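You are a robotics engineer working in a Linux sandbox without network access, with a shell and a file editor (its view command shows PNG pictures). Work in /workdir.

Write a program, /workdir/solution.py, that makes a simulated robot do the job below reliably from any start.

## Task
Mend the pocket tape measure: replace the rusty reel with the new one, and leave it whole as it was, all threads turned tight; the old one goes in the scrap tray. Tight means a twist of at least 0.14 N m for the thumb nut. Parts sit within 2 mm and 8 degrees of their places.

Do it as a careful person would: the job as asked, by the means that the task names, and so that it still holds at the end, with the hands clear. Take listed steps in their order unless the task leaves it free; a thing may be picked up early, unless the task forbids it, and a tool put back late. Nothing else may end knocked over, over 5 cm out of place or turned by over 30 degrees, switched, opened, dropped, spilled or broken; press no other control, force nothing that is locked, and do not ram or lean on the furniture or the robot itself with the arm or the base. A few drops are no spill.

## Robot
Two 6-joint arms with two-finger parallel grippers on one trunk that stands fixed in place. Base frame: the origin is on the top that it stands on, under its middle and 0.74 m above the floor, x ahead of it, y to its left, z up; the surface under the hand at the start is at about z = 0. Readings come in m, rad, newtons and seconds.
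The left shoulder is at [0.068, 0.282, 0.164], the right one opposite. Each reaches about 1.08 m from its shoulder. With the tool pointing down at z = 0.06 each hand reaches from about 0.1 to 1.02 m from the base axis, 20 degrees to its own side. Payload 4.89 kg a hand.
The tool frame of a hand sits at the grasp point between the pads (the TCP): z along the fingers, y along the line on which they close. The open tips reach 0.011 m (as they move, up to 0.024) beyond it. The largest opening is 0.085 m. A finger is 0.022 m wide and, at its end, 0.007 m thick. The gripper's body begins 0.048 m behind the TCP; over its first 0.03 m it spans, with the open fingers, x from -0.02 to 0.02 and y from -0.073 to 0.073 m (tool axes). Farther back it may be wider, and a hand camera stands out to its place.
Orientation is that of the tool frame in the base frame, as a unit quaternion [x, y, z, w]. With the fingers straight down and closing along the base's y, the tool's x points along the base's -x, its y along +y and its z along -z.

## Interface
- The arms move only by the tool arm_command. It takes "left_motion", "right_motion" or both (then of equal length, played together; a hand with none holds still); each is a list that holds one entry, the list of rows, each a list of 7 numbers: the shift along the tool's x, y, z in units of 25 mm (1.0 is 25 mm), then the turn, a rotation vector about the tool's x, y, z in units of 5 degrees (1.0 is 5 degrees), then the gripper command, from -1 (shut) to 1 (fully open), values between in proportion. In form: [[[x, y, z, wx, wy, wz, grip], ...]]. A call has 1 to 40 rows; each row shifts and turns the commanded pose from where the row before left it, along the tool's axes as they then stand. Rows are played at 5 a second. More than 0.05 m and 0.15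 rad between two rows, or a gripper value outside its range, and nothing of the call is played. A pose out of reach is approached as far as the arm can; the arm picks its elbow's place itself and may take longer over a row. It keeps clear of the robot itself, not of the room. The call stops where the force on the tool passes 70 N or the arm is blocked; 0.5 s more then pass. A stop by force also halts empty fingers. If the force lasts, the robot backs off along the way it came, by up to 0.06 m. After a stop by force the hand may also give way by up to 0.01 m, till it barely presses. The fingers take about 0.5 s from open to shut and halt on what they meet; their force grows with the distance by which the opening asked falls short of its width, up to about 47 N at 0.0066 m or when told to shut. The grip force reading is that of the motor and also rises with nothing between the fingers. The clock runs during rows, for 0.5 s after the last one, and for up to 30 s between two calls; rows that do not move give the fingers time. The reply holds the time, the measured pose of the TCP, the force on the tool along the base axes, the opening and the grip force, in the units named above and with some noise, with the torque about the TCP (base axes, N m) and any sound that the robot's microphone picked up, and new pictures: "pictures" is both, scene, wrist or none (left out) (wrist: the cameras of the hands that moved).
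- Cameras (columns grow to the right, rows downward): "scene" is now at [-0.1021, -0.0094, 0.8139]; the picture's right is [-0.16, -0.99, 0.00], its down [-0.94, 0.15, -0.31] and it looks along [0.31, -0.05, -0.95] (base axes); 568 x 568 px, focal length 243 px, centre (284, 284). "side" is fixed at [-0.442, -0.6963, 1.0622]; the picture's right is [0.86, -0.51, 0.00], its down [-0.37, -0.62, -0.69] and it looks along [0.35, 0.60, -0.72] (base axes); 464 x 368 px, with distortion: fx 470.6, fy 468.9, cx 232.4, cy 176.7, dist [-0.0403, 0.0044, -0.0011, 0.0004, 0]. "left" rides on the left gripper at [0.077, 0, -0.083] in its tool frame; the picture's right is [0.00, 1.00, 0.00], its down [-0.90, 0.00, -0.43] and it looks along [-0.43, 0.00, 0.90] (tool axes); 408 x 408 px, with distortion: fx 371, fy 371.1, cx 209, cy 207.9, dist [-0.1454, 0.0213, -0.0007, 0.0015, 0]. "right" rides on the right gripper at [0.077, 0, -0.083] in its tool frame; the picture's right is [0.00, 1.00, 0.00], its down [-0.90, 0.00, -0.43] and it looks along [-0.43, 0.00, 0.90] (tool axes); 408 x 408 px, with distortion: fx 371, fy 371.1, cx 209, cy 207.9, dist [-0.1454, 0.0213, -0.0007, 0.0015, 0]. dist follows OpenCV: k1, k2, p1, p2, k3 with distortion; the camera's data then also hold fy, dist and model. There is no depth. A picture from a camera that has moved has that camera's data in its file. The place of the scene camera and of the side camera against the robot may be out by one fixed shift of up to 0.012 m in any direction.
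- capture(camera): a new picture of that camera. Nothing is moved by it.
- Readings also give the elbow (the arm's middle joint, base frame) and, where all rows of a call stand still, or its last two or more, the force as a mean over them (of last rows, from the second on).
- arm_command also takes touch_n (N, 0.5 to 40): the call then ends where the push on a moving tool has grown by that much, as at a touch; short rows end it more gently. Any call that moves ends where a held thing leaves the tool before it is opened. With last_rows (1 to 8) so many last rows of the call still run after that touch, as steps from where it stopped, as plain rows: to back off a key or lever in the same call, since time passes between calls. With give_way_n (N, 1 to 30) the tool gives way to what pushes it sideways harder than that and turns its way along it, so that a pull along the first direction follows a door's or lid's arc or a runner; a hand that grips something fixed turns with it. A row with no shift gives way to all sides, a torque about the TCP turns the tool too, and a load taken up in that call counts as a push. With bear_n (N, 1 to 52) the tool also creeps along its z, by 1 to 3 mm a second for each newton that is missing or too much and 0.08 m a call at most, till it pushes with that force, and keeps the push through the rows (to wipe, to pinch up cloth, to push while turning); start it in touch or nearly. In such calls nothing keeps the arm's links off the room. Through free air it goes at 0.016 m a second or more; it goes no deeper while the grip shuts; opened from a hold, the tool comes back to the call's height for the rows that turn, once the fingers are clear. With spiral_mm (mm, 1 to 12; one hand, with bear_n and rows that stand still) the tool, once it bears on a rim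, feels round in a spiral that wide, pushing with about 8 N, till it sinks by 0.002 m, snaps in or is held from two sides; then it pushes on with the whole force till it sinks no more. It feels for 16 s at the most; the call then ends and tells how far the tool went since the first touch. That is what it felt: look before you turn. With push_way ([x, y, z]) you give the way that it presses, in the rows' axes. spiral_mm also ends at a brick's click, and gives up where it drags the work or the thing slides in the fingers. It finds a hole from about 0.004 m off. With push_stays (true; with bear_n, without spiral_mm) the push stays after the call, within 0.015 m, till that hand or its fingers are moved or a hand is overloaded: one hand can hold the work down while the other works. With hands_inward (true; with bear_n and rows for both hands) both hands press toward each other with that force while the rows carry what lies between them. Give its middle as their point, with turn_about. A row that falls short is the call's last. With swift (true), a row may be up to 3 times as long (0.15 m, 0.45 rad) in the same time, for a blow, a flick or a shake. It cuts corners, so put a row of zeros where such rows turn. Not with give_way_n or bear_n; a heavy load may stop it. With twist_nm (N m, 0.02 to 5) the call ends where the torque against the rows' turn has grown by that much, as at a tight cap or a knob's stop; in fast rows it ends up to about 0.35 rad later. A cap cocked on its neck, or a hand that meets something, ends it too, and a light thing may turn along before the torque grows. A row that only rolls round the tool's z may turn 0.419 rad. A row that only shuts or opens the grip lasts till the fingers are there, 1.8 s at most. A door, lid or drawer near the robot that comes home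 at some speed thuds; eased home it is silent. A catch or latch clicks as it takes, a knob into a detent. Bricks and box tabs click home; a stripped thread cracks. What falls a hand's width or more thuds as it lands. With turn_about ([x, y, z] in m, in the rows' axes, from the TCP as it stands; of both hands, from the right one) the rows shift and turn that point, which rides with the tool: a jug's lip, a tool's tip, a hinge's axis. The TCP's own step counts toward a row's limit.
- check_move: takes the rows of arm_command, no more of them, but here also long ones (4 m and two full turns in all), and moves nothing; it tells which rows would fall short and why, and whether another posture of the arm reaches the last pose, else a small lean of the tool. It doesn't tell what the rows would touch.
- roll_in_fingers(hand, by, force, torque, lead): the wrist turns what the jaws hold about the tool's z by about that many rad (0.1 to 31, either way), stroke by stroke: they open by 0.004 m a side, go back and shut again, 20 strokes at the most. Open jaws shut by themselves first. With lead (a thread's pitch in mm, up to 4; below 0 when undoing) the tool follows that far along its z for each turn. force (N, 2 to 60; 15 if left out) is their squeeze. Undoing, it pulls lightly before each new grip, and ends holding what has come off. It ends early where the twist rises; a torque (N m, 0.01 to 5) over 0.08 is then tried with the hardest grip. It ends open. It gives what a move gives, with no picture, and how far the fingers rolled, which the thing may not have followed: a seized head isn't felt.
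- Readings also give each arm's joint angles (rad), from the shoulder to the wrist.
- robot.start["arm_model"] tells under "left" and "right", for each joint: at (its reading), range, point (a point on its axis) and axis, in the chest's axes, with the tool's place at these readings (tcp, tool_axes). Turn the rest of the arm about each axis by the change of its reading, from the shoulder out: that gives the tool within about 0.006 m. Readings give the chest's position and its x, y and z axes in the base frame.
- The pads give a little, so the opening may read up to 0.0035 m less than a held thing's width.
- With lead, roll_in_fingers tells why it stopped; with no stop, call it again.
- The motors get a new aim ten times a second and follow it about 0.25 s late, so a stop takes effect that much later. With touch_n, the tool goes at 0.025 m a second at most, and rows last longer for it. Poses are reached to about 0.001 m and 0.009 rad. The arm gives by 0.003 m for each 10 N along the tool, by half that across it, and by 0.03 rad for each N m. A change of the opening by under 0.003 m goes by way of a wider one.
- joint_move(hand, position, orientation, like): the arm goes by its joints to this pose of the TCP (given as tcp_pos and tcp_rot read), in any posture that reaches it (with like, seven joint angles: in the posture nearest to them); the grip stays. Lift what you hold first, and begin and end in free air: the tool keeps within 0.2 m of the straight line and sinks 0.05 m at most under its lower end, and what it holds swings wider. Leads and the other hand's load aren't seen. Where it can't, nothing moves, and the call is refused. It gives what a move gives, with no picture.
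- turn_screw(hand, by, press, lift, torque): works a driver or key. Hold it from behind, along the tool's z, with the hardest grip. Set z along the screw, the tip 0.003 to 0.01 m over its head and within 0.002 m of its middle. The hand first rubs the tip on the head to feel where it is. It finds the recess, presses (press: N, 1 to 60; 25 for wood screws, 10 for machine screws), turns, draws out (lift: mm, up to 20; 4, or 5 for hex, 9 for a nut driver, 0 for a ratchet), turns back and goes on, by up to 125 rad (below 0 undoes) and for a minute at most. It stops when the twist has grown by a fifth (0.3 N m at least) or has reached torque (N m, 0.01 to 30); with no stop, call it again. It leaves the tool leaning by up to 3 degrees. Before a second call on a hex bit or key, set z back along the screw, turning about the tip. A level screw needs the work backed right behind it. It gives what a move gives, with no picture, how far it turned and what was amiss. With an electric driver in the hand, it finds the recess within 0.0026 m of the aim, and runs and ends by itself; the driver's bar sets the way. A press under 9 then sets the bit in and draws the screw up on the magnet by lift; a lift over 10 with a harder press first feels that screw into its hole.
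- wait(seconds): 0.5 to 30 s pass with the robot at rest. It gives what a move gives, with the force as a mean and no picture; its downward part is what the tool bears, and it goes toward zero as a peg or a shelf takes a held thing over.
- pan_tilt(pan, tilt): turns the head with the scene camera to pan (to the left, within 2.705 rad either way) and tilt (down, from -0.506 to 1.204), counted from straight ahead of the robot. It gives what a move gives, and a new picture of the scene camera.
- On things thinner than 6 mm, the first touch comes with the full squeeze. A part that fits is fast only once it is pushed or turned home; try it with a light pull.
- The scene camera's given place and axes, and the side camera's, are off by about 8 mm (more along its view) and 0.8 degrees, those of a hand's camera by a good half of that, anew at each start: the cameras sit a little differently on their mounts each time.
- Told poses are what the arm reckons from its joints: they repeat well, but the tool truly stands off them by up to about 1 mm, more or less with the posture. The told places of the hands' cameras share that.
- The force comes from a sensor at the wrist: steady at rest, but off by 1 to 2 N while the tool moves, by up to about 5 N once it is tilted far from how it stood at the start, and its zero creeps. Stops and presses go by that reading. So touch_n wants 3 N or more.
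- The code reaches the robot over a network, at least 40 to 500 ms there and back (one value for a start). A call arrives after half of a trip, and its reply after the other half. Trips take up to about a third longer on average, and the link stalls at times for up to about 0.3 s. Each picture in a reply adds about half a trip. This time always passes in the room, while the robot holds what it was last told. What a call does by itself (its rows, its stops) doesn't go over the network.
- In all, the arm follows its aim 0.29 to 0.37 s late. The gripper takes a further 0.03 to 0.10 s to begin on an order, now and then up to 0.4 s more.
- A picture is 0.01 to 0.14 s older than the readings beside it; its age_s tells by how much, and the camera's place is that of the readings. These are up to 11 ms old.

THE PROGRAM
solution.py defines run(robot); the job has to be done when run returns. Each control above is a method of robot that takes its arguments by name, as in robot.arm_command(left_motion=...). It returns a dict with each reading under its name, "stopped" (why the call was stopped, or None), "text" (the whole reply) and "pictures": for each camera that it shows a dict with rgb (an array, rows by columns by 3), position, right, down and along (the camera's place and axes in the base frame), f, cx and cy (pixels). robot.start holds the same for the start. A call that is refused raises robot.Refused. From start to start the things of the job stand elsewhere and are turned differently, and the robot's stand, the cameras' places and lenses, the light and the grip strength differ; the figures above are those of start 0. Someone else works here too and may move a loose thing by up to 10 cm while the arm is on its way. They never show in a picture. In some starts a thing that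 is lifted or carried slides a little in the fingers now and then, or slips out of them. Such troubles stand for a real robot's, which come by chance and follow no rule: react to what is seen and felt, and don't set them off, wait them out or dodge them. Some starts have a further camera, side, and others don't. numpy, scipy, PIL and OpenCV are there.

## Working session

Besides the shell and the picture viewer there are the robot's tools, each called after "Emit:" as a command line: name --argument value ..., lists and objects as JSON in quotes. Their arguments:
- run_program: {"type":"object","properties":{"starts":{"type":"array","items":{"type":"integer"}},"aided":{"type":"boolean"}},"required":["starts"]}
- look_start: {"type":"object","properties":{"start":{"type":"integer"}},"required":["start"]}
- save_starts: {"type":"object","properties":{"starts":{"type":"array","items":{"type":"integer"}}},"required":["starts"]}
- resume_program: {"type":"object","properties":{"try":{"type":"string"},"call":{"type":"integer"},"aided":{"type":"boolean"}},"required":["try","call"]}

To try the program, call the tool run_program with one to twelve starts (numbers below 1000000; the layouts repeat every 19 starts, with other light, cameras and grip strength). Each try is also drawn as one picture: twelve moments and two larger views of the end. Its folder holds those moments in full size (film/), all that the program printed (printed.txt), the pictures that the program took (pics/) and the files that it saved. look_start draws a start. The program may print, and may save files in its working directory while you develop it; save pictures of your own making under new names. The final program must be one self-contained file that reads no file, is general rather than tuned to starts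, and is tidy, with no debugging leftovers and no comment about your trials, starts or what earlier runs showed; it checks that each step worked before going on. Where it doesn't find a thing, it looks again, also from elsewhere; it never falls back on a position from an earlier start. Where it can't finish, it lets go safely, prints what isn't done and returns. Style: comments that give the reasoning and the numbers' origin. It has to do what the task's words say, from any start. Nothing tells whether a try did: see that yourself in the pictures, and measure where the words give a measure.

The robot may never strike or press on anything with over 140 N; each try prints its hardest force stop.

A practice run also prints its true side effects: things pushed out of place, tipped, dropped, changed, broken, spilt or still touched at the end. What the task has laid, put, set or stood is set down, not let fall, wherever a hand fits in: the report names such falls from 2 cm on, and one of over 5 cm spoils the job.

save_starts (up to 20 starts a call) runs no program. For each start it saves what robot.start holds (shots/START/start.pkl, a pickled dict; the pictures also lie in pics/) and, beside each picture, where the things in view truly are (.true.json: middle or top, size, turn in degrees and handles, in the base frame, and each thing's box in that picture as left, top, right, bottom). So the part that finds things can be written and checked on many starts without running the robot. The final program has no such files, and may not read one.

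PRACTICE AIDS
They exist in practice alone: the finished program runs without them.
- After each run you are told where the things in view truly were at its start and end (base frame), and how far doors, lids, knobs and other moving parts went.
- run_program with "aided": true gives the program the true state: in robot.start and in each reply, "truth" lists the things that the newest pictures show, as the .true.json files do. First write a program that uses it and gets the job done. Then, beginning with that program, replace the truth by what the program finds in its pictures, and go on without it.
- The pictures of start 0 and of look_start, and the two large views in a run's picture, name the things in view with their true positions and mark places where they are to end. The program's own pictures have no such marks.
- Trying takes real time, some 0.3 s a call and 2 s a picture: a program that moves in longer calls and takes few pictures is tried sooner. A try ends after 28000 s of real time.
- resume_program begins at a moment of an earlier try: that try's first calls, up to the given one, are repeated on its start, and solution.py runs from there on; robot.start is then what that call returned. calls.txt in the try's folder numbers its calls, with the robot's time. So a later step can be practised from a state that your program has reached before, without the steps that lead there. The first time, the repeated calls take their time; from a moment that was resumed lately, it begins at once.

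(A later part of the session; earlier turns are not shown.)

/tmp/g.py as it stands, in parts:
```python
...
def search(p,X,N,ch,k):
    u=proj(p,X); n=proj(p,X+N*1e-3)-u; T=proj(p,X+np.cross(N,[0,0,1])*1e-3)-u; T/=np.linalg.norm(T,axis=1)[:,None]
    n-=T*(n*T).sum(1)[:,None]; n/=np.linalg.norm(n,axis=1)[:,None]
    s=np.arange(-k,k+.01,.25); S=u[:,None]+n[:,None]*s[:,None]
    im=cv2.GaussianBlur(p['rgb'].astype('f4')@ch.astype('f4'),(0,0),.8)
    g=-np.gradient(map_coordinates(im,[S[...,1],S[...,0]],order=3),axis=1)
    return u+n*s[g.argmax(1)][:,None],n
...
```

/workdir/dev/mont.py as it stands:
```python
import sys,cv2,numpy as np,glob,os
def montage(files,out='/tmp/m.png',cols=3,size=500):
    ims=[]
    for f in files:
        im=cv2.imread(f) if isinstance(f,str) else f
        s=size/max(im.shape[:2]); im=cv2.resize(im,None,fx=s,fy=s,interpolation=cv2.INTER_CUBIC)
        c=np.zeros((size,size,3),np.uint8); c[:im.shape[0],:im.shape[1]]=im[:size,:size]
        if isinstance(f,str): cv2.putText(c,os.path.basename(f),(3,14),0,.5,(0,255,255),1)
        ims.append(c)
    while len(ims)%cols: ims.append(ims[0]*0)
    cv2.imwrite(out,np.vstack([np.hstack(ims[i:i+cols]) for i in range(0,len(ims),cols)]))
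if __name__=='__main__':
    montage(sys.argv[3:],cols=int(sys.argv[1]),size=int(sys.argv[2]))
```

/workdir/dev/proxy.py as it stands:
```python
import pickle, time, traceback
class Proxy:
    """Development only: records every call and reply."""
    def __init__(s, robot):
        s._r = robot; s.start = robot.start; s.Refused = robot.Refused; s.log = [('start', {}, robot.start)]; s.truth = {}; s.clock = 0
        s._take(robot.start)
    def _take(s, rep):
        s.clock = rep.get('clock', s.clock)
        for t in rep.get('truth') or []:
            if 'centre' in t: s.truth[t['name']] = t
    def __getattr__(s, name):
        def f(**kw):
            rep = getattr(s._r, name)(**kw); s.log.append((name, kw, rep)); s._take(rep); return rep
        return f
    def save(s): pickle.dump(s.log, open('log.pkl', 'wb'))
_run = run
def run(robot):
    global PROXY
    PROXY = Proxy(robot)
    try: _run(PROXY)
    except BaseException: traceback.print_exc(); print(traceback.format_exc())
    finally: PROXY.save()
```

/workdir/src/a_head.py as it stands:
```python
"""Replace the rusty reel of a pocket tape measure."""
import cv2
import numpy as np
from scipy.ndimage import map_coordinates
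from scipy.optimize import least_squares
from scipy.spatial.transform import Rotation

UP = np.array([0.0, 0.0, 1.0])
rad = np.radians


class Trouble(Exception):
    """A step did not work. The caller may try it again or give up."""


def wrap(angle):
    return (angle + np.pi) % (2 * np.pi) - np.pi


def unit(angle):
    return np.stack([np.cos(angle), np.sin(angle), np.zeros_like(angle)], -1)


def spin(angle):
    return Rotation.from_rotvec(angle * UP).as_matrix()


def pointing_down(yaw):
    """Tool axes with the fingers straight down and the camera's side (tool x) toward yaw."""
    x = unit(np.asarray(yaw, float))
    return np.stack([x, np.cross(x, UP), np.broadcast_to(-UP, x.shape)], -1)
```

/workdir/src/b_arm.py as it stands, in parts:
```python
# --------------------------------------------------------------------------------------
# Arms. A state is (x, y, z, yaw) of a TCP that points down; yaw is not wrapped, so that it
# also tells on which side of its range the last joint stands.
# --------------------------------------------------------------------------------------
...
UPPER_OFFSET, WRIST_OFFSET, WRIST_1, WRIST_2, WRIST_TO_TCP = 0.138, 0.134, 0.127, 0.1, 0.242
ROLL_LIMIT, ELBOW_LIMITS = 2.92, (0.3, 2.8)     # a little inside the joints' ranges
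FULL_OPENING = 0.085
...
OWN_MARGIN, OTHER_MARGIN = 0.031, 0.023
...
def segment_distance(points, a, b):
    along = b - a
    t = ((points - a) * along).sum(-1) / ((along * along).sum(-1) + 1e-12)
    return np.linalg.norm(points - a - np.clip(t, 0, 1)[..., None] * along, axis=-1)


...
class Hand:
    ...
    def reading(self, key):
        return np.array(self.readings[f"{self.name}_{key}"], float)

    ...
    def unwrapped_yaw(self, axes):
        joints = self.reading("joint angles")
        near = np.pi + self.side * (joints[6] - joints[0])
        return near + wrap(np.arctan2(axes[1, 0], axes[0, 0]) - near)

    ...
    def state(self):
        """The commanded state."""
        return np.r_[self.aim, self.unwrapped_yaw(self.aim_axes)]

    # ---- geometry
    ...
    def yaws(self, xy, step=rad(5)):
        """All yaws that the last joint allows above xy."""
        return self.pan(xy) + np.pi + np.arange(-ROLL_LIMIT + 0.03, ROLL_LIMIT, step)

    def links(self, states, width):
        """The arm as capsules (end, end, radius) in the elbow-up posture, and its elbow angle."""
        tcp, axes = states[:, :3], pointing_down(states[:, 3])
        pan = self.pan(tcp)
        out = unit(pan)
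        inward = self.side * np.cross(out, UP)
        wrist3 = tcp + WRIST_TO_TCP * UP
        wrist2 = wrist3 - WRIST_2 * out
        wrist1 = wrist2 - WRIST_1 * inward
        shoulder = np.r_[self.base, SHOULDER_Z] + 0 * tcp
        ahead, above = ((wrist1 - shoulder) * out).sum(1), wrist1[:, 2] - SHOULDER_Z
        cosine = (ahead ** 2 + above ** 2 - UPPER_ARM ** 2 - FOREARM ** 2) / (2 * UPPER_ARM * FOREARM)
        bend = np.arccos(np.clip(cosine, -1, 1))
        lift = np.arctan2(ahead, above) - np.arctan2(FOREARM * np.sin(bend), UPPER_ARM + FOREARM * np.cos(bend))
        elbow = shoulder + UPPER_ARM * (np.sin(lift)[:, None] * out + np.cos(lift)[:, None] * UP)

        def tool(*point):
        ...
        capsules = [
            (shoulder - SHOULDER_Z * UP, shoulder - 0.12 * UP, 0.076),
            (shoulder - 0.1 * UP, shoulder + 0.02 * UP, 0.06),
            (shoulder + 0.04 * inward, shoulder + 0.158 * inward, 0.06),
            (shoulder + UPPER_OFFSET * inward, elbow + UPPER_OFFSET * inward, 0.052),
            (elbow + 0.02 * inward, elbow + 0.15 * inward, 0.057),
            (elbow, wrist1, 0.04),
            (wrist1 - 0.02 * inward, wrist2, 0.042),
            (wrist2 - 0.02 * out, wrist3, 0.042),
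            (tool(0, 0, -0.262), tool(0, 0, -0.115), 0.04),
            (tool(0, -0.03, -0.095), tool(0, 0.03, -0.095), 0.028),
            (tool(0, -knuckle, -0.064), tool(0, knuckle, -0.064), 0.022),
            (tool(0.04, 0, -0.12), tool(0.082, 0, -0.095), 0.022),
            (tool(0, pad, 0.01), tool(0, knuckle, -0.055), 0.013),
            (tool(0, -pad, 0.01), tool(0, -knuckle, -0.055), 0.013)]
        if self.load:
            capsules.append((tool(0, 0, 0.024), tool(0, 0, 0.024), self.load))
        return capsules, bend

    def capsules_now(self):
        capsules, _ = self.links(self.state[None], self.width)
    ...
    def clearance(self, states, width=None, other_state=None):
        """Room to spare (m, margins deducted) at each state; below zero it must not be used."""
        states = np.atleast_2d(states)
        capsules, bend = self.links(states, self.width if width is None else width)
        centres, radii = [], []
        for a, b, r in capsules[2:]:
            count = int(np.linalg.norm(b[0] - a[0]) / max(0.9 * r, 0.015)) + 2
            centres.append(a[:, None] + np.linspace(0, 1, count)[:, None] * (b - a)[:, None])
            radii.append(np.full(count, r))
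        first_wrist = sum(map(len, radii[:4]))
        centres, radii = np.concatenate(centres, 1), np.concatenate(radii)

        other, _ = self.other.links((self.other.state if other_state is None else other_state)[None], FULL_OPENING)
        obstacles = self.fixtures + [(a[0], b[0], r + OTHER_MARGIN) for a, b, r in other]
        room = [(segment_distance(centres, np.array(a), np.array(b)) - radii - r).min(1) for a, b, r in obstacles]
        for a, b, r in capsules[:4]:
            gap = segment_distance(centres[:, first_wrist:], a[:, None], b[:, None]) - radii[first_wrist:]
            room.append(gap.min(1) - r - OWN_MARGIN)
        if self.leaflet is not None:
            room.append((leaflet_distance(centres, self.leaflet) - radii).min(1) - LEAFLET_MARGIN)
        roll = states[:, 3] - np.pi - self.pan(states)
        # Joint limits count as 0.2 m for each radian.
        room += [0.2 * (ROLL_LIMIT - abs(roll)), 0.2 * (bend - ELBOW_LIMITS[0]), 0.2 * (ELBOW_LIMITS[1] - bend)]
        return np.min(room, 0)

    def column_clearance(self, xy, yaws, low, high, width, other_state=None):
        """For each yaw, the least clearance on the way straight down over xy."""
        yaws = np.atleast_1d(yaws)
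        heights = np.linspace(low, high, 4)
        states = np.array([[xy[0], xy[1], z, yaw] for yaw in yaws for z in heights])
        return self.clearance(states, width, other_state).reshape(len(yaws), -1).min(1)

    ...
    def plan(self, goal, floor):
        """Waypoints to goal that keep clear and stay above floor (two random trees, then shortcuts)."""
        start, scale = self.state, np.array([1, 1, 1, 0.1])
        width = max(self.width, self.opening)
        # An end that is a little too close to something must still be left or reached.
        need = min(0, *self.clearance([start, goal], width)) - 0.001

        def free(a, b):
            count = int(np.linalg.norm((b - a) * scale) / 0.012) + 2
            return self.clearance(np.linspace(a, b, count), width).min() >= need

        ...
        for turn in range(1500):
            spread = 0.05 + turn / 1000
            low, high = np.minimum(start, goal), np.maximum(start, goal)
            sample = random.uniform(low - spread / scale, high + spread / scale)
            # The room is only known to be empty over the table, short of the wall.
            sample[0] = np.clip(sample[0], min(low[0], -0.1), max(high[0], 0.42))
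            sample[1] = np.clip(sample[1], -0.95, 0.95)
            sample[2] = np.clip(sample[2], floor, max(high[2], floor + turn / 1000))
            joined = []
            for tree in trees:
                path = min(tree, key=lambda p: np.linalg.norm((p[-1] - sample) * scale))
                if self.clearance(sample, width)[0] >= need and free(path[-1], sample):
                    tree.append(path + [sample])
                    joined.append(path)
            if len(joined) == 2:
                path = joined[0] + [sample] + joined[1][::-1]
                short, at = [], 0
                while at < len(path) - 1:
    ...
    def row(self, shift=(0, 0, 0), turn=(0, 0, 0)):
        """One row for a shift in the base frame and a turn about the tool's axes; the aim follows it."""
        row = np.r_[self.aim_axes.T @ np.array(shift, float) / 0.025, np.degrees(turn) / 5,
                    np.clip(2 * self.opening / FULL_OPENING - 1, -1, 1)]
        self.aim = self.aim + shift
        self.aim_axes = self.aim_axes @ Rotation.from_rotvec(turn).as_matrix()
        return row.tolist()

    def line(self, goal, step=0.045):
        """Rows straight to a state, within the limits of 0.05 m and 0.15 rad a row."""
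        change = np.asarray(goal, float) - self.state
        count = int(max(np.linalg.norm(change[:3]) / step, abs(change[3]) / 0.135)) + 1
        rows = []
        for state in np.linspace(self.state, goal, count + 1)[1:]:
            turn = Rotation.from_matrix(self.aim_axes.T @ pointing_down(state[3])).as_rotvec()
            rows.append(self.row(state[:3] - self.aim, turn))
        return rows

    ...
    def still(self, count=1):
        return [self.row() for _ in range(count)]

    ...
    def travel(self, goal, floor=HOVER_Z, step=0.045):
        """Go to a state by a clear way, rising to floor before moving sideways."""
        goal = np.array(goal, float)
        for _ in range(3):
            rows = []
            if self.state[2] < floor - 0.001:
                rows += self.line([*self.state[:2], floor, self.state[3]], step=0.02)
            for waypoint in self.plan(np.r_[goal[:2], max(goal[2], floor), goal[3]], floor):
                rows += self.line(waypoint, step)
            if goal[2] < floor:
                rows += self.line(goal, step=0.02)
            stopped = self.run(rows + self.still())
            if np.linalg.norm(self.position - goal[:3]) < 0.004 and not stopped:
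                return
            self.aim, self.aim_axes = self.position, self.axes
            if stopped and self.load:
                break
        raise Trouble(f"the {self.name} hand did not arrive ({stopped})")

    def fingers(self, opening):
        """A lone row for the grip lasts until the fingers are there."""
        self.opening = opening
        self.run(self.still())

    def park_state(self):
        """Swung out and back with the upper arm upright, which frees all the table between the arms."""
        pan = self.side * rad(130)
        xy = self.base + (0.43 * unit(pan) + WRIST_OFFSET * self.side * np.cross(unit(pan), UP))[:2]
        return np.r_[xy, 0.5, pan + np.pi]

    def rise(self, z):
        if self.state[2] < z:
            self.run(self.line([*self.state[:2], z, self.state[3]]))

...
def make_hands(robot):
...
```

```bash
cd /workdir; python3 - <<'E'
import pickle,numpy as np
np.set_printoptions(precision=3,suppress=True,linewidth=200)
for s in (7,11,16):
    L=pickle.load(open(f'runs/010_start{s}/log.pkl','rb'))
    print('==',s)
    for name,kw,rep in L[-6:]:
        if name=='arm_command':
            k=list(kw)[0]; h=k.split('_')[0]
            print(h,len(kw[k][0]),rep[h+'_tcp_pos'],rep[h+'_joint angles'],rep['stopped'],'|',rep['text'][:400].split('clock')[0])
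        else: print(name)
E
```

```text
== 7
right 40 [0.0527, -0.2861, 0.4919] [0.134, -0.902, 0.0, 1.574, 0.672, 1.573, 2.389] None | 
right 40 [0.0542, -0.2861, 0.4907] [0.127, -0.904, 0.0, 1.58, 0.675, 1.573, 2.417] None | 
right 40 [0.0517, -0.2867, 0.4918] [0.084, -0.913, 0.0, 1.571, 0.656, 1.573, 2.443] None | 
right 10 [0.0146, -0.2733, 0.5111] [-0.243, -0.981, 0.0, 1.436, 0.461, 1.581, 3.056] None | 
right 22 [0.0196, -0.2909, 0.5112] [0.211, -0.897, 0.0, 1.494, 0.593, 1.569, 2.524] None | 
right 18 [0.0225, -0.2918, 0.511] [0.288, -0.885, 0.0, 1.504, 0.625, 1.573, 2.468] None | 
== 11
capture
right 9 [0.1789, 0.3456, 0.1491] [1.243, 0.726, 0.0, 1.077, 1.799, 1.569, -1.124] None | 
capture
right 5 [0.1789, 0.3453, 0.1219] [1.243, 0.745, 0.0, 1.117, 1.857, 1.569, -0.932] None | 
right 4 [0.179, 0.3453, 0.1221] [1.243, 0.744, 0.0, 1.117, 1.857, 1.569, -0.934] None | 
right 4 [0.179, 0.3453, 0.1221] [1.243, 0.745, 0.0, 1.117, 1.857, 1.569, -0.934] None | 
== 16
capture
capture
right 40 [0.038, -0.287, 0.4689] [0.243, -0.946, 0.0, 1.653, 0.709, 1.569, -0.583] None | 
right 2 [0.0654, -0.2609, 0.4754] [0.529, -0.808, 0.0, 1.653, 0.841, 1.567, -0.169] None | 
right 24 [0.0674, -0.2864, 0.474] [0.054, -0.934, 0.0, 1.639, 0.714, 1.574, -0.466] None | 
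right 31 [0.0578, -0.2857, 0.4759] [-0.038, -0.956, 0.0, 1.618, 0.658, 1.571, -0.363] None | 
```

```bash
cd /workdir/dev; python3 mont.py 3 500 ../runs/010_start{7,11,16}/film/$(ls ../runs/010_start7/film | tail -1) 2>/dev/null; ls ../runs/010_start7/film ../runs/010_start11/film
```

```text
../runs/010_start11/film:
00_0s.png
01_0s.png
02_6s.png
03_6s.png
04_12s.png
05_12s.png
06_12s.png
07_12s.png
08_18s.png
09_18s.png
10_18s.png
11_18s.png

../runs/010_start7/film:
00_0s.png
01_7s.png
02_7s.png
03_13s.png
04_14s.png
05_20s.png
06_20s.png
07_27s.png
08_35s.png
09_43s.png
10_43s.png
11_44s.png
```

```bash
cd /workdir; python3 - <<'E'
import pickle
out,st=pickle.load(open('runs/009_start9/checks.pkl','rb'))
seen=set()
for o in out:
    t=o[3]; k=''.join(c for c in t if not c.isdigit())[:200]
    if k not in seen: seen.add(k); print(t[:600]); print('--')
E
cd dev; python3 mont.py 2 700 ../runs/010_start11/film/11_18s.png ../runs/010_start11/pics/$(ls ../runs/010_start11/pics | grep png | tail -1)
```

```text
right hand would fall short: row 5, 6, 7, 8, 9, 10, 11, 12, 13, 14, 15, 16, 17, 18, 19, 20, 21, 22 (row 5: the arm would meet the other arm; short by 0.023 m and 0.14 rad; no clear posture reaches the last pose from here)
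--
right hand would fall short: row 20, 21 (row 20: the arm would meet the robot's body; short by 0.006 m and 0.0 rad; no clear posture reaches the last pose from here; it does with the tool turned by [0.14, 0.227, 0.0] rad about the base axes)
--
right hand would fall short: row 9, 10, 11, 12, 13, 14, 15, 16, 17, 18, 19 (row 9: the arm would meet the robot's body; short by 0.008 m and 0.0 rad; no clear posture reaches the last pose from here)
--
right hand would fall short: row 2, 3, 4, 5, 6, 7, 8, 9, 10, 11, 12, 13, 14, 15, 16, 17, 18, 19, 20, 21 (row 2: the arm would meet the other arm; short by 0.041 m and 0.0 rad; another posture of the arm reaches the last pose)
--
every row is in reach
--
right hand would fall short: row 3, 4, 5, 6, 7, 8, 9, 10, 11, 12, 13, 14, 15, 16, 17, 18, 19, 20, 21, 22, 23, 24, 25, 26, 27, 28, 29 (row 3: the arm would meet the other arm; short by 0.021 m and 0.087 rad; no clear posture reaches the last pose from here)
--
right hand would fall short: row 5, 6, 7, 8, 9, 10, 11, 12, 13, 14, 15, 16, 17 (row 5: the arm would meet the other arm; short by 0.02 m and 0.14 rad; no clear posture reaches the last pose from here; it does with the tool turned by [0.14, -0.227, 0.0] rad about the base axes)
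--
right hand would fall short: row 26, 27, 28, 29, 30, 31, 32 (row 26: the arm would meet the robot's body; short by 0.005 m and 0.0 rad; no clear posture reaches the last pose from here; it does with the tool turned by [0.0, -0.262, 0.0] rad about the base axes)
--
right hand would fall short: row 3, 4, 5, 6, 7, 8, 9, 10, 11, 12, 13, 14 (row 3: the arm would meet the other arm; short by 0.086 m and 0.227 rad; no clear posture reaches the last pose from here)
--
right hand would fall short: row 4, 5, 6, 7, 8, 9, 10, 11, 12, 13, 14, 15, 16, 17, 18, 19, 20, 21, 22, 23, 24, 25, 26, 27, 28 (row 4: the arm would meet the other arm; short by 0.062 m and 0.279 rad; another posture of the arm reaches the last pose)
--
right hand would fall short: row 3, 4, 5, 6, 7, 8, 9 (row 3: the arm would meet the other arm; short by 0.11 m and 0.0 rad; no clear posture reaches the last pose from here)
--
right hand would fall short: row 11, 12, 13, 14, 15, 16, 17, 18, 19, 20, 21, 22, 23, 24, 25, 26, 27 (row 11: the arm would meet the robot's body; short by 0.01 m and 0.0 rad; no clear posture reaches the last pose from here)
--
right hand would fall short: row 4, 5, 6, 7, 8, 9, 10, 11, 12, 13, 14, 15, 16 (row 4: the arm would meet the other arm; short by 0.016 m and 0.087 rad; no clear posture reaches the last pose from here)
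--
right hand would fall short: row 11, 12, 13, 14, 15 (row 11: the arm would meet the robot's body; short by 0.006 m and 0.0 rad; no clear posture reaches the last pose from here; it does with the tool turned by [-0.262, 0.454, 0.0] rad about the base axes)
--
right hand would fall short: row 6, 7, 8, 9, 10, 11, 12, 13, 14, 15, 16, 17, 18, 19, 20, 21, 22, 23 (row 6: the arm would meet the robot's body; short by 0.004 m and 0.0 rad; no clear posture reaches the last pose from here)
--
right hand would fall short: row 23, 24, 25, 26, 27, 28 (row 23: the arm would meet the robot's body; short by 0.007 m and 0.0 rad; no clear posture reaches the last pose from here; it does with the tool turned by [-0.244, -0.087, 0.0] rad about the base axes)
--
right hand would fall short: row 4, 5, 6, 7, 8, 9, 10, 11, 12, 13, 14, 15, 16, 17, 18, 19, 20, 21, 22, 23, 24, 25 (row 4: the arm would meet the other arm; short by 0.06 m and 0.314 rad; another posture of the arm reaches the last pose)
--
right hand would fall short: row 18, 19 (row 18: the arm would meet the robot's body; short by 0.006 m and 0.0 rad; no clear posture reaches the last pose from here)
--
right hand would fall short: row 2, 3, 4, 5, 6, 7, 8, 9, 10, 11, 12, 13, 14, 15 (row 2: the arm would meet the other arm; short by 0.094 m and 0.14 rad; no clear posture reaches the last pose from here)
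--
right hand would fall short: row 18, 19 (row 18: the arm would meet the robot's body; short by 0.01 m and 0.0 rad; no clear posture reaches the last pose from here; it does with the tool turned by [-0.175, 0.192, 0.0] rad about the base axes)
--
right hand would fall short: row 4, 5, 6, 7 (row 4: the arm would meet the other arm; short by 0.029 m and 0.14 rad; no clear posture reaches the last pose from here; it does with the tool turned by [0.471, 0.244, 0.0] rad about the base axes)
--
right hand would fall short: row 17, 18, 19, 20, 21, 22, 23, 24, 25, 26, 27, 28, 29, 30 (row 17: the arm would meet the robot's body; short by 0.012 m and 0.0 rad; no clear posture reaches the last pose from here)
--
right hand would fall short: row 4, 5, 6, 7, 8, 9, 10, 11, 12, 13, 14, 15, 16, 17, 18, 19 (row 4: the arm would meet the other arm; short by 0.035 m and 0.157 rad; another posture of the arm reaches the last pose)
--
right hand would fall short: row 15, 16 (row 15: the arm would meet the robot's body; short by 0.011 m and 0.0 rad; no clear posture reaches the last pose from here; it does with the tool turned by [-0.262, -0.052, 0.0] rad about the base axes)
--
right hand would fall short: row 3, 4, 5, 6, 7, 8, 9, 10, 11, 12, 13, 14, 15, 16, 17, 18, 19, 20, 21, 22, 23 (row 3: the arm would meet the other arm; short by 0.083 m and 0.279 rad; another posture of the arm reaches the last pose)
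--
right hand would fall short: row 22, 23, 24, 25, 26, 27 (row 22: the arm would meet the robot's body; short by 0.005 m and 0.0 rad; no clear posture reaches the last pose from here)
--
right hand would fall short: row 3, 4, 5, 6, 7, 8, 9, 10, 11, 12, 13, 14, 15, 16, 17, 18, 19, 20, 21, 22, 23 (row 3: the arm would meet the other arm; short by 0.096 m and 0.279 rad; no clear posture reaches the last pose from here)
--
right hand would fall short: row 3, 4, 5, 6, 7, 8, 9, 10, 11, 12, 13, 14, 15, 16, 17, 18, 19, 20, 21, 22, 23, 24, 25, 26, 27 (row 3: the arm would meet the other arm; short by 0.111 m and 0.157 rad; no clear posture reaches the last pose from here)
--
right hand would fall short: row 20, 21, 22, 23, 24, 25, 26, 27, 28, 29 (row 20: the arm would meet the robot's body; short by 0.004 m and 0.0 rad; no clear posture reaches the last pose from here)
--
right hand would fall short: row 3, 4, 5, 6, 7, 8, 9, 10, 11, 12, 13, 14, 15, 16, 17, 18, 19, 20 (row 3: the arm would meet the other arm; short by 0.009 m and 0.0 rad; another posture of the arm reaches the last pose)
--
right hand would fall short: row 2, 3, 4, 5, 6, 7, 8, 9, 10, 11, 12, 13, 14, 15, 16 (row 2: the arm would meet the other arm; short by 0.024 m and 0.052 rad; no clear posture reaches the last pose from here; it does with the tool turned by [-0.07, -0.244, 0.0] rad about the base axes)
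--
right hand would fall short: row 11, 12, 13, 14, 15, 16, 17, 18, 19, 20, 21, 22, 23, 24, 25, 26, 27 (row 11: the arm would meet the robot's body; short by 0.012 m and 0.0 rad; another posture of the arm reaches the last pose)
--
right hand would fall short: row 4, 5, 6, 7, 8, 9, 10, 11, 12, 13, 14, 15, 16, 17, 18, 19, 20, 21, 22 (row 4: the arm would meet the other arm; short by 0.095 m and 0.401 rad; no clear posture reaches the last pose from here)
--
right hand would fall short: row 17, 18, 19, 20, 21, 22, 23, 24, 25, 26, 27 (row 17: the arm would meet the robot's body; short by 0.011 m and 0.0 rad; no clear posture reaches the last pose from here; it does with the tool turned by [0.087, 0.244, 0.0] rad about the base axes)
--
right hand would fall short: row 8, 9, 10, 11, 12, 13, 14, 15, 16, 17, 18, 19, 20, 21, 22, 23, 24, 25, 26, 27, 28, 29 (row 8: the arm would meet the robot's body; short by 0.01 m and 0.0 rad; no clear posture reaches the last pose from here; it does with the tool turned by [-0.262, -0.07, 0.0] rad about the base axes)
--
right hand would fall short: row 10, 11, 12, 13, 14, 15, 16, 17 (row 10: the arm would meet the robot's body; short by 0.007 m and 0.0 rad; no clear posture reaches the last pose from here; it does with the tool turned by [-0.192, -0.175, 0.0] rad about the base axes)
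--
right hand would fall short: row 4, 5, 6, 7, 8, 9, 10, 11, 12, 13, 14, 15, 16, 17, 18, 19, 20, 21, 22, 23, 24 (row 4: the arm would meet the other arm; short by 0.048 m and 0.244 rad; no clear posture reaches the last pose from here; it does with the tool turned by [0.401, -0.332, 0.0] rad about the base axes)
--
right hand would fall short: row 13, 14, 15, 16, 17, 18, 19 (row 13: the arm would meet the robot's body; short by 0.01 m and 0.0 rad; no clear posture reaches the last pose from here; it does with the tool turned by [-0.454, -0.262, 0.0] rad about the base axes)
--
right hand would fall short: row 5, 6, 7, 8, 9, 10, 11, 12, 13, 14, 15, 16, 17, 18, 19, 20, 21, 22, 23, 24, 25, 26, 27, 28, 29, 30, 31, 32 (row 5: the arm would meet the other arm; short by 0.05 m and 0.314 rad; another posture of the arm reaches the last pose)
--
right hand would fall short: row 5, 6, 7, 8, 9, 10, 11, 12, 13, 14, 15, 16, 17, 18, 19, 20, 21, 22, 23, 24, 25, 26, 27, 28, 29, 30, 31, 32, 33 (row 5: the arm would meet the other arm; short by 0.027 m and 0.175 rad; no clear posture reaches the last pose from here; it does with the tool turned by [0.332, -0.401, 0.0] rad about the base axes)
--
right hand would fall short: row 17, 18, 19, 20, 21, 22 (row 17: the arm would meet the robot's body; short by 0.004 m and 0.0 rad; no clear posture reaches the last pose from here; it does with the tool turned by [-0.262, 0.017, 0.0] rad about the base axes)
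--
right hand would fall short: row 14, 15, 16, 17, 18, 19, 20, 21, 22, 23, 24, 25 (row 14: the arm would meet the robot's body; short by 0.009 m and 0.0 rad; no clear posture reaches the last pose from here; it does with the tool turned by [-0.052, -0.524, 0.0] rad about the base axes)
--
right hand would fall short: row 10, 11, 12, 13, 14, 15, 16, 17, 18, 19, 20, 21, 22, 23, 24, 25, 26, 27, 28, 29 (row 10: the arm would meet the robot's body; short by 0.011 m and 0.0 rad; no clear posture reaches the last pose from here; it does with the tool turned by [-0.244, -0.471, 0.0] rad about the base axes)
--
right hand would fall short: row 5, 6, 7, 8, 9, 10, 11, 12, 13, 14, 15, 16, 17, 18, 19, 20, 21, 22, 23, 24, 25, 26, 27 (row 5: the arm would meet the other arm; short by 0.015 m and 0.105 rad; another posture of the arm reaches the last pose)
--
right hand would fall short: row 19, 20, 21, 22, 23 (row 19: the arm would meet the robot's body; short by 0.01 m and 0.0 rad; no clear posture reaches the last pose from here)
--
right hand would fall short: row 5, 6, 7, 8, 9, 10, 11, 12, 13, 14, 15, 16, 17, 18, 19, 20, 21, 22, 23, 24, 25, 26 (row 5: the arm would meet the other arm; short by 0.021 m and 0.14 rad; no clear posture reaches the last pose from here)
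--
right hand would fall short: row 18, 19, 20, 21, 22, 23, 24, 25 (row 18: the arm would meet the robot's body; short by 0.011 m and 0.0 rad; no clear posture reaches the last pose from here)
--
right hand would fall short: row 15, 16, 17, 18, 19, 20, 21, 22, 23, 24 (row 15: the arm would meet the robot's body; short by 0.012 m and 0.0 rad; no clear posture reaches the last pose from here; it does with the tool turned by [-0.07, -0.524, 0.0] rad about the base axes)
--
right hand would fall short: row 3, 4, 5, 6, 7, 8, 9, 10, 11 (row 3: the arm would meet the other arm; short by 0.101 m and 0.262 rad; no clear posture reaches the last pose from here)
--
right hand would fall short: row 7, 8, 9, 10, 11, 12, 13, 14, 15, 16, 17, 18, 19 (row 7: the arm would meet the robot's body; short by 0.006 m and 0.0 rad; no clear posture reaches the last pose from here)
--
right hand would fall short: row 18, 19, 20, 21 (row 18: the arm would meet the robot's body; short by 0.004 m and 0.0 rad; no clear posture reaches the last pose from here)
--
right hand would fall short: row 2, 3, 4, 5, 6, 7, 8, 9, 10, 11, 12, 13, 14, 15, 16, 17, 18 (row 2: the arm would meet the other arm; short by 0.048 m and 0.07 rad; no clear posture reaches the last pose from here; it does with the tool turned by [-0.14, -0.227, 0.0] rad about the base axes)
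--
right hand would fall short: row 25, 26, 27, 28 (row 25: the arm would meet the robot's body; short by 0.007 m and 0.0 rad; no clear posture reaches the last pose from here; it does with the tool turned by [-0.087, 0.244, 0.0] rad about the base axes)
--
right hand would fall short: row 4, 5, 6, 7, 8, 9, 10, 11, 12, 13, 14, 15, 16, 17, 18 (row 4: the arm would meet the other arm; short by 0.104 m and 0.401 rad; no clear posture reaches the last pose from here)
--
right hand would fall short: row 11, 12, 13, 14, 15, 16, 17, 18, 19, 20, 21, 22, 23, 24, 25 (row 11: the arm would meet the other arm; short by 0.006 m and 0.0 rad; another posture of the arm reaches the last pose)
--
right hand would fall short: row 7, 8, 9, 10, 11, 12, 13 (row 7: the arm would meet the other arm; short by 0.008 m and 0.0 rad; no clear posture reaches the last pose from here; it does with the tool turned by [0.122, 0.227, 0.0] rad about the base axes)
--
right hand would fall short: row 6, 7, 8, 9 (row 6: the arm would meet the robot's body; short by 0.004 m and 0.0 rad; no clear posture reaches the last pose from here; it does with the tool turned by [-0.227, -0.122, 0.0] rad about the base axes)
--
right hand would fall short: row 25, 26, 27 (row 25: the arm would meet the robot's body; short by 0.011 m and 0.0 rad; no clear posture reaches the last pose from here; it does with the tool turned by [-0.262, 0.052, 0.0] rad about the base axes)
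--
right hand would fall short: row 8, 9, 10, 11, 12, 13, 14, 15, 16, 17, 18, 19, 20, 21, 22, 23 (row 8: the arm would meet the robot's body; short by 0.009 m and 0.0 rad; no clear posture reaches the last pose from here)
--
right hand would fall short: row 3, 4, 5, 6, 7, 8, 9, 10, 11, 12, 13, 14, 15, 16, 17, 18, 19 (row 3: the arm would meet the other arm; short by 0.096 m and 0.052 rad; no clear posture reaches the last pose from here)
--
right hand would fall short: row 14, 15, 16 (row 14: the arm would meet the robot's body; short by 0.007 m and 0.0 rad; no clear posture reaches the last pose from here; it does with the tool turned by [-0.035, -0.262, 0.0] rad about the base axes)
--
right hand would fall short: row 4, 5, 6, 7, 8, 9, 10, 11, 12, 13, 14 (row 4: the arm would meet the other arm; short by 0.091 m and 0.401 rad; no clear posture reaches the last pose from here)
--
right hand would fall short: row 3, 4, 5, 6, 7, 8 (row 3: the arm would meet the other arm; short by 0.094 m and 0.262 rad; no clear posture reaches the last pose from here)
--
right hand would fall short: row 14, 15, 16, 17, 18, 19, 20, 21, 22, 23, 24, 25, 26, 27 (row 14: the arm would meet the robot's body; short by 0.011 m and 0.0 rad; no clear posture reaches the last pose from here; it does with the tool turned by [-0.087, -0.244, 0.0] rad about the base axes)
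--
right hand would fall short: row 2, 3, 4, 5, 6, 7, 8, 9, 10, 11, 12, 13, 14, 15, 16, 17, 18, 19, 20, 21, 22, 23, 24, 25 (row 2: the arm would meet the other arm; short by 0.06 m and 0.14 rad; another posture of the arm reaches the last pose)
--
right hand would fall short: row 9, 10, 11, 12, 13, 14, 15, 16, 17, 18, 19, 20, 21, 22, 23, 24, 25, 26, 27, 28, 29, 30, 31 (row 9: the arm would meet the robot's body; short by 0.007 m and 0.0 rad; no clear posture reaches the last pose from here; it does with the tool turned by [0.052, -0.524, 0.0] rad about the base axes)
--
right hand would fall short: row 4, 5, 6, 7, 8, 9, 10, 11, 12, 13, 14, 15, 16, 17, 18, 19 (row 4: the arm would meet the other arm; short by 0.095 m and 0.436 rad; no clear posture reaches the last pose from here)
--
```

View /tmp/m.png

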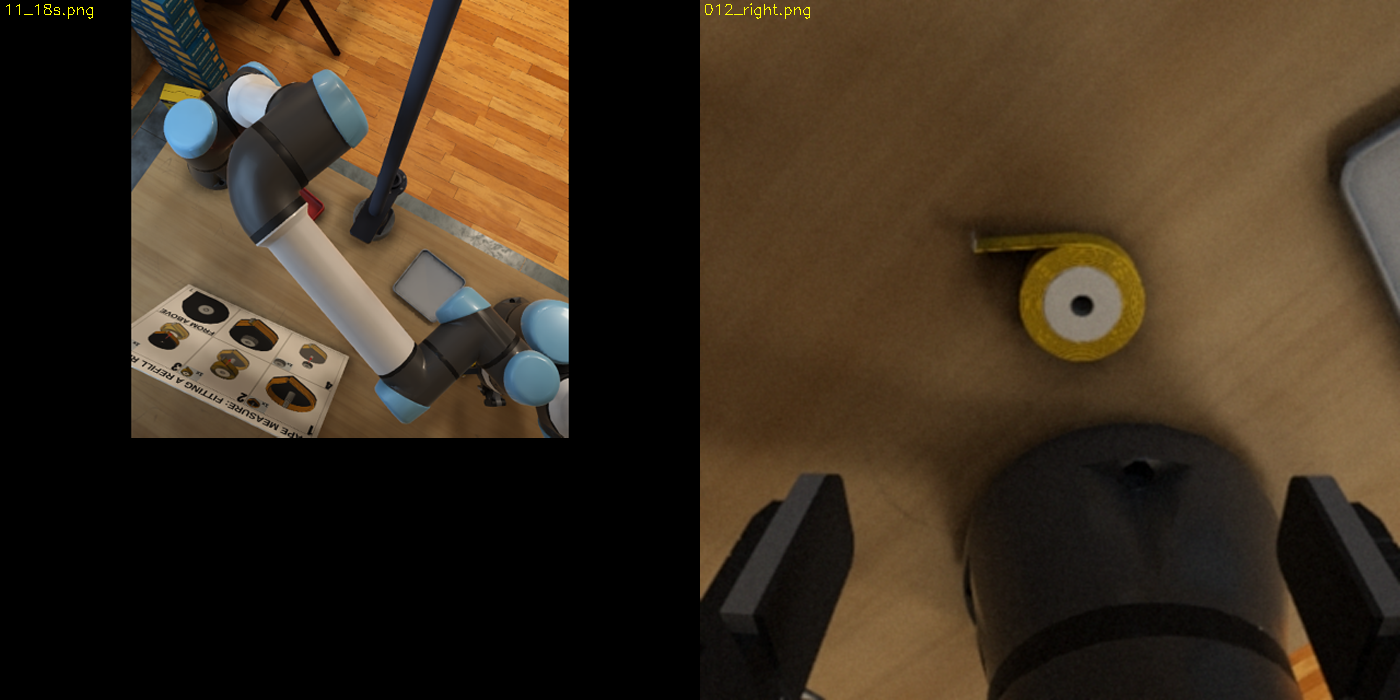

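```bash
cd /workdir; python3 - <<'E'
import pickle
for s in (0,3,11):
    st=pickle.load(open(f'shots/{s}/start.pkl','rb')); print(st['arm_model']['left']['point'][0], st['arm_model']['right']['point'][0], st['chest position'])
E
python3 - <<'E'
s=open('/workdir/dev/proxy.py').read()
s=s.replace("        s._take(robot.start)\n","        s._take(robot.start)\n        if 'arm_model' not in s.start: s.start = dict(s.start, arm_model={'left': {'point': [[0.06, 0.42, 0]]}, 'right': {'point': [[0.06, -0.42, 0]]}})\n        s.start.setdefault('pictures', {})\n")
open('/workdir/dev/proxy.py','w').write(s)
E
cat > dev/e9.py <<'E'
import re
def probe(h, xy, yaw, z0=0.25, z1=0.03):
    keep = h.aim, h.aim_axes
    rows = h.line([*h.state[:2], z0, h.state[3]], 1)
    y0 = h.state[3]; n = 6
    for k in range(n): rows.append(h.row((np.r_[xy, z0] - h.aim) / (n - k), (0, 0, -(yaw - y0) / n)))
    first = len(rows)
    rows += h.line([*xy, z1, yaw], 0.0101)
    h.aim, h.aim_axes = keep
    t = h.robot.check_move(**{h.name + '_motion': [rows]})['text']
    m = re.search(r'row (\d+)', t)
    if not m: return 'ok'
    return str(round((z0 - (int(m.group(1)) - first) * 0.01) * 1000)) + ('o' if 'other' in t.split(';')[0] else 'b')
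def run(robot):
    left, right = make_hands(robot)
    right.rise(0.25)
    xy = np.array([0.179, 0.346])
    def table(tag):
        print(tag, [(y, probe(right, xy, rad(y))) for y in range(238, 420, 15)])
    table('open 85')
    right.fingers(0.055); table('open 55')
    for d in (0.02, 0.04):
        xy = np.array([0.179, 0.346]) + d * np.array([0.85, -0.53]); table(f'+{d}')
    xy = np.array([0.179, 0.346])
    pan = rad(165); st = np.r_[left.base + (0.43 * unit(pan) + WRIST_OFFSET * np.cross(unit(pan), UP))[:2], 0.5, pan + np.pi]
    left.run(left.line(st) + left.still()); print(left.reading('joint angles')); table('pan165')
E
cat src/a_head.py src/b_arm.py dev/e9.py dev/proxy.py > solution.py
```

```text
[0.06, 0.42, 0.0] [0.06, -0.42, 0.0] [0.0, 0.0001, 0.164]
[0.06, 0.42, 0.0] [0.06, -0.42, 0.0] [0.0001, -0.0002, 0.1641]
[0.06, 0.42, 0.0] [0.06, -0.42, 0.0] [-0.0001, -0.0001, 0.164]
```

Emit:
resume_program --try "010_start11" --call 13 --aided true

```text
start 11: the program ran to its end; ended at 26 s after 68 calls; force stops 0; side effects: none; picture: runs/011_start11/film.png
truly, at the start (base frame, m): tape measure case middle [0.244, 0.129, 0.017], turned -137.0 degrees; new reel middle [0.179, 0.346, 0.009], turned 49.0 degrees; tape measure cover middle [0.244, 0.129, 0.018], turned -137.0 degrees; thumb nut middle [0.245, 0.129, 0.031], turned -137.0 degrees; rusty reel middle [0.238, 0.126, 0.012], turned -137.0 degrees; scrap tray top [0.08, -0.194, 0.004], turned -101.0 degrees; pocket tape measure leaflet middle [0.428, -0.089, 0.133], turned -83.0 degrees
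truly, at the end (base frame, m): tape measure case middle [0.244, 0.129, 0.017], turned -137.0 degrees; new reel middle [0.179, 0.346, 0.009], turned 49.0 degrees; tape measure cover middle [0.244, 0.129, 0.018], turned -137.0 degrees; thumb nut middle [0.245, 0.129, 0.031], turned -137.0 degrees; rusty reel middle [0.238, 0.126, 0.012], turned -137.0 degrees; refill tray middle [0.072, 0.192, 0.006], turned -100.0 degrees
open 85 [(238, '200o'), (253, '190o'), (268, '170o'), (283, '80b'), (298, '110o'), (313, '110o'), (328, '110o'), (343, '110o'), (358, 'ok'), (373, '170o'), (388, '190o'), (403, '200o'), (418, '200o')]
open 55 [(238, '180o'), (253, '180o'), (268, '130o'), (283, '50b'), (298, '110o'), (313, '110o'), (328, '110o'), (343, '110o'), (358, 'ok'), (373, '130o'), (388, '180o'), (403, '180o'), (418, '180o')]
+0.02 [(238, '30b'), (253, '30b'), (268, 'ok'), (283, 'ok'), (298, 'ok'), (313, 'ok'), (328, 'ok'), (343, 'ok'), (358, 'ok'), (373, 'ok'), (388, 'ok'), (403, 'ok'), (418, '30b')]
+0.04 [(238, 'ok'), (253, 'ok'), (268, 'ok'), (283, 'ok'), (298, 'ok'), (313, 'ok'), (328, 'ok'), (343, 'ok'), (358, 'ok'), (373, 'ok'), (388, 'ok'), (403, 'ok'), (418, 'ok')]
[-2.325 -0.087  0.     1.255  1.166  1.569 -0.003]
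pan165 [(238, '300o'), (253, '300o'), (268, '300o'), (283, '300o'), (298, '110o'), (313, '110o'), (328, '300o'), (343, '300o'), (358, '300o'), (373, '300o'), (388, '300o'), (403, '300o'), (418, '300o')]
```

```bash
cd /workdir; python3 - <<'E'
import pickle
st=pickle.load(open('shots/0/start.pkl','rb')); print(st['arm_model']['left']['range'], st['arm_model']['right']['range'])
E
python3 - <<'E'
p='/workdir/src/a_head.py'; s=open(p).read()
i=s.index('def pointing_down')
s=s[:i]+'''def tool_axes(yaw, lean=0.0):
    """Fingers down with the camera's side (tool x) toward yaw; lean tips the hand to that side."""
    flat, lean = unit(np.asarray(yaw, float)), np.asarray(lean, float)[..., None]
    x, y = flat * np.cos(lean) - UP * np.sin(lean), np.cross(flat, UP)
    return np.stack([x, y, np.cross(x, y)], -1)


def pose(xy, z, yaw, lean=0.0):
    return np.array([xy[0], xy[1], z, yaw, lean], float)


'''
open(p,'w').write(s)
p='/workdir/src/b_arm.py'; s=open(p).read()
def rep(a,b,n=1):
    global s
    assert s.count(a)>=1,a
    s=s.replace(a,b)
rep('''# Arms. A state is (x, y, z, yaw) of a TCP that points down; yaw is not wrapped, so that it
# also tells on which side of its range the last joint stands.''','''# Arms. A state is (x, y, z, yaw, lean) of a TCP; yaw is not wrapped, so that it also tells
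# on which side of its range the last joint stands.''')
rep('''ROLL_LIMIT, ELBOW_LIMITS = 2.92, (0.3, 2.8)     # a little inside the joints' ranges''','''PAN_LIMIT, ROLL_LIMIT, ELBOW_LIMITS = 2.3, 2.92, (0.3, 2.8)     # a little inside the joints' ranges
NEAREST_WRIST = 0.22                            # nearer to its base the first joint has to race''')
rep('''        return np.r_[self.aim, self.unwrapped_yaw(self.aim_axes)]
''','''        return np.r_[self.aim, self.unwrapped_yaw(self.aim_axes), -np.arcsin(self.aim_axes[2, 0])]

    def at_height(self, z):
        return pose(self.aim, z, *self.state[3:])
''')
rep('''        """The arm as capsules (end, end, radius) in the elbow-up posture, and its elbow angle."""
        tcp, axes = states[:, :3], pointing_down(states[:, 3])
        pan = self.pan(tcp)
        out = unit(pan)
        inward = self.side * np.cross(out, UP)
        wrist3 = tcp + WRIST_TO_TCP * UP
        wrist2 = wrist3 - WRIST_2 * out
''','''        """The arm as capsules (end, end, radius) in the elbow-up posture, and its room within joint limits."""
        tcp, axes = states[:, :3], tool_axes(states[:, 3], states[:, 4])
        wrist3 = tcp - WRIST_TO_TCP * axes[..., 2]
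        pan = self.pan(wrist3)
        out = unit(pan)
        inward = self.side * np.cross(out, UP)
        fifth_axis = self.side * np.cross(inward, axes[..., 2])
        wrist2 = wrist3 - WRIST_2 * fifth_axis / np.linalg.norm(fifth_axis, axis=1)[:, None]
''')
rep('''            (wrist2 - 0.02 * out, wrist3, 0.042),''','''            (1.2 * wrist2 - 0.2 * wrist3, wrist3, 0.042),''')
rep('''        return capsules, bend

    def capsules_now''','''        # Joint limits count as 0.2 m for each radian.
        angles = [PAN_LIMIT - abs(pan), ROLL_LIMIT - abs(states[:, 3] - np.pi - pan),
                  bend - ELBOW_LIMITS[0], ELBOW_LIMITS[1] - bend]
        radius = np.linalg.norm(wrist3[:, :2] - self.base, axis=1)
        return capsules, np.minimum(0.2 * np.min(angles, 0), radius - NEAREST_WRIST)

    def capsules_now''')
rep('''capsules, bend = self.links(states, self.width if''','''capsules, joint_room = self.links(states, self.width if''')
rep('''        roll = states[:, 3] - np.pi - self.pan(states)
        # Joint limits count as 0.2 m for each radian.
        room += [0.2 * (ROLL_LIMIT - abs(roll)), 0.2 * (bend - ELBOW_LIMITS[0]), 0.2 * (ELBOW_LIMITS[1] - bend)]
        return np.min(room, 0)
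''','''        # Toward the other arm the robot's own check takes the gripper's body for a wide ball.
        body = states[:, :3] - 0.1 * tool_axes(states[:, 3], states[:, 4])[..., 2]
        room += [segment_distance(body, a[0], b[0]) - r - 0.064 - OTHER_MARGIN for a, b, r in other[:5]]
        return np.min(room + [joint_room], 0)
''')
rep('''    def column_clearance(self, xy, yaws, low, high, width, other_state=None):''','''    def column_clearance(self, xy, yaws, low, high, width, other_state=None, lean=0.0):''')
rep('''np.array([[xy[0], xy[1], z, yaw] for yaw in yaws for z in heights])''','''np.array([pose(xy, z, yaw, lean) for yaw in yaws for z in heights])''')
rep('''np.array([1, 1, 1, 0.1])''','''np.array([1, 1, 1, 0.1, 0.25])''')
rep('''            joined = []
''','''            sample[4] = np.clip(sample[4], low[4], high[4])
            joined = []
''')
rep('''count = int(max(np.linalg.norm(change[:3]) / step, abs(change[3]) / 0.135)) + 1''','''count = int(max(np.linalg.norm(change[:3]) / step, np.linalg.norm(change[3:]) / 0.135)) + 1''')
rep('''pointing_down(state[3])''','''tool_axes(*state[3:])''')
rep('''self.line([*self.state[:2], floor, self.state[3]], step=0.02)''','''self.line(self.at_height(floor), step=0.02)''')
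rep('''np.r_[goal[:2], max(goal[2], floor), goal[3]]''','''pose(goal, max(goal[2], floor), *goal[3:])''')
rep('''return np.r_[xy, 0.5, pan + np.pi]''','''return pose(xy, 0.5, pan + np.pi)''')
rep('''self.line([*self.state[:2], z, self.state[3]])''','''self.line(self.at_height(z))''')
open(p,'w').write(s)
E
cat > /tmp/t1.py <<'E'
import pickle,time,types
exec(open('/workdir/src/a_head.py').read()+open('/workdir/src/b_arm.py').read())
np.set_printoptions(precision=3,suppress=True,linewidth=200)
st=pickle.load(open('/workdir/shots/9/start.pkl','rb'))
rb=types.SimpleNamespace(start=st)
L,R=make_hands(rb)
for h in (L,R):
    c,_=h.links(np.array([h.state]),0.085); print(c[5][0],st[h.name+'_elbow'],c[7][0]-c[7][1])
def setstate(h,s):
    h.aim=s[:3].copy(); h.aim_axes=tool_axes(*s[3:]); j=np.zeros(7); j[6]=(s[3]-np.pi)*h.side; h.readings[h.name+'_joint angles']=j
setstate(L,L.park_state()); setstate(R,pose((0.17,0.07),0.075,rad(300)))
for h in (L,R): h.leaflet=np.array([0.436,0.001,rad(-93)])
t=time.time(); print(np.array(R.plan(R.park_state(),0.075)),time.time()-t)
# two-hand search
xy=np.array([0.185,-0.008])
for a in range(40,150,15):
  for lean in (30,35,40):
    d=unit(rad(a)); tip=np.r_[xy,0.012]+0.047*d; ax=tool_axes(rad(a),rad(lean)); tcp=tip-0.0245*ax[:,2]
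    sB=pose(tcp,tcp[2],rad(a),rad(lean))
    ys=R.yaws(xy,rad(15)); cl=R.clearance([pose(xy,0.053,y) for y in ys],0.02,sB)
    print(a,lean,L.clearance([sB],0,R.park_state()),np.degrees(ys[cl>-0.012]).round(),cl.max().round(3))
E
python3 /tmp/t1.py
```

```text
[[-2.96706, 2.96706], [-1.65806, 1.95477], [0.0, 0.0], [0.03491, 2.86234], [-1.15192, 4.76475], [-2.96706, 2.96706], [-3.05433, 3.05433]] [[-2.96706, 2.96706], [-1.65806, 1.95477], [0.0, 0.0], [0.03491, 2.86234], [-1.15192, 4.76475], [-2.96706, 2.96706], [-3.05433, 3.05433]]
[[0.076 0.417 0.589]] [0.0751, 0.41, 0.5889] [[-0.118  0.022  0.   ]]
[[ 0.125 -0.434  0.584]] [0.126, -0.427, 0.584] [[-0.117  0.026  0.   ]]
[[ 0.279 -0.13   0.5    3.576  0.   ]
 [ 0.296 -0.657  0.5    0.772  0.   ]
 [-0.114 -0.836  0.5    0.873  0.   ]] 0.646395206451416
40 30 [0.028] [ 84.  99. 114. 129. 144. 159. 174. 189. 204. 219. 234. 249. 264. 279. 294. 309. 324. 339. 354.] 0.017
40 35 [0.018] [ 84.  99. 114. 129. 144. 159. 174. 189. 204. 219. 234. 249. 264. 279. 294. 309. 324. 339. 354.] 0.018
40 40 [0.009] [ 69.  84.  99. 114. 129. 144. 159. 174. 189. 204. 219. 234. 249. 264. 279. 294. 309. 324. 339. 354. 369.] 0.019
55 30 [0.055] [ 99. 114. 129. 144. 159. 174. 189. 204. 219. 234. 249. 264. 279. 294. 309. 324. 339. 354. 369.] 0.017
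55 35 [0.049] [ 99. 114. 129. 144. 159. 174. 189. 204. 219. 234. 249. 264. 279. 294. 309. 324. 339. 354. 369.] 0.018
55 40 [0.04] [ 84.  99. 114. 129. 144. 159. 174. 189. 204. 219. 234. 249. 264. 279. 294. 309. 324. 339. 354. 369. 384.] 0.019
70 30 [0.03] [114. 129. 144. 159. 174. 189. 204. 219. 234. 249. 264. 279. 294. 309. 324. 339. 354. 369. 384.] 0.017
70 35 [0.023] [114. 129. 144. 159. 174. 189. 204. 219. 234. 249. 264. 279. 294. 309. 324. 339. 354. 369. 384.] 0.018
70 40 [0.016] [ 99. 114. 129. 144. 159. 174. 189. 204. 219. 234. 249. 264. 279. 294. 309. 324. 339. 354. 369. 384. 399.] 0.019
85 30 [0.008] [129. 144. 159. 174. 189. 204. 219. 234. 249. 264. 279. 294. 309. 324. 339. 354. 369. 384. 399.] 0.017
85 35 [-0.012] [129. 144. 159. 174. 189. 204. 219. 234. 249. 264. 279. 294. 309. 324. 339. 354. 369. 384. 399.] 0.018
85 40 [-0.03] [114. 129. 144. 159. 174. 189. 204. 219. 234. 249. 264. 279. 294. 309. 324. 339. 354. 369. 384. 399.] 0.019
100 30 [-0.008] [144. 159. 174. 189. 204. 219. 234. 249. 264. 279. 294. 309. 324. 339. 354. 369. 384. 399.] 0.017
100 35 [-0.031] [144. 159. 174. 189. 204. 219. 234. 249. 264. 279. 294. 309. 324. 339. 354. 369. 384. 399.] 0.018
100 40 [-0.05] [ 69. 129. 144. 159. 174. 189. 204. 219. 234. 249. 264. 279. 294. 309. 324. 339. 354. 369. 384. 399.] 0.019
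115 30 [-0.003] [ 69. 159. 174. 189. 204. 219. 234. 249. 264. 279. 294. 309. 324. 339. 354. 369. 384. 399.] 0.017
115 35 [-0.021] [ 69. 159. 174. 189. 204. 219. 234. 249. 264. 279. 294. 309. 324. 339. 354. 369. 384. 399.] 0.018
115 40 [-0.034] [ 69.  84. 144. 159. 174. 189. 204. 219. 234. 249. 264. 279. 294. 309. 324. 339. 354. 369. 384. 399.] 0.019
130 30 [0.013] [ 69.  84. 174. 189. 204. 219. 234. 249. 264. 279. 294. 309. 324. 339. 354. 369. 384. 399.] 0.017
130 35 [0.008] [ 69.  84. 174. 189. 204. 219. 234. 249. 264. 279. 294. 309. 324. 339. 354. 369. 384. 399.] 0.018
130 40 [0.001] [ 69.  84.  99. 159. 174. 189. 204. 219. 234. 249. 264. 279. 294. 309. 324. 339. 354. 369. 384. 399.] 0.019
145 30 [-0.011] [ 69.  84.  99. 189. 204. 219. 234. 249. 264. 279. 294. 309. 324. 339. 354. 369. 384. 399.] 0.017
145 35 [-0.015] [ 69.  84.  99. 189. 204. 219. 234. 249. 264. 279. 294. 309. 324. 339. 354. 369. 384. 399.] 0.018
145 40 [-0.015] [ 69.  84.  99. 114. 174. 189. 204. 219. 234. 249. 264. 279. 294. 309. 324. 339. 354. 369. 384. 399.] 0.019
```

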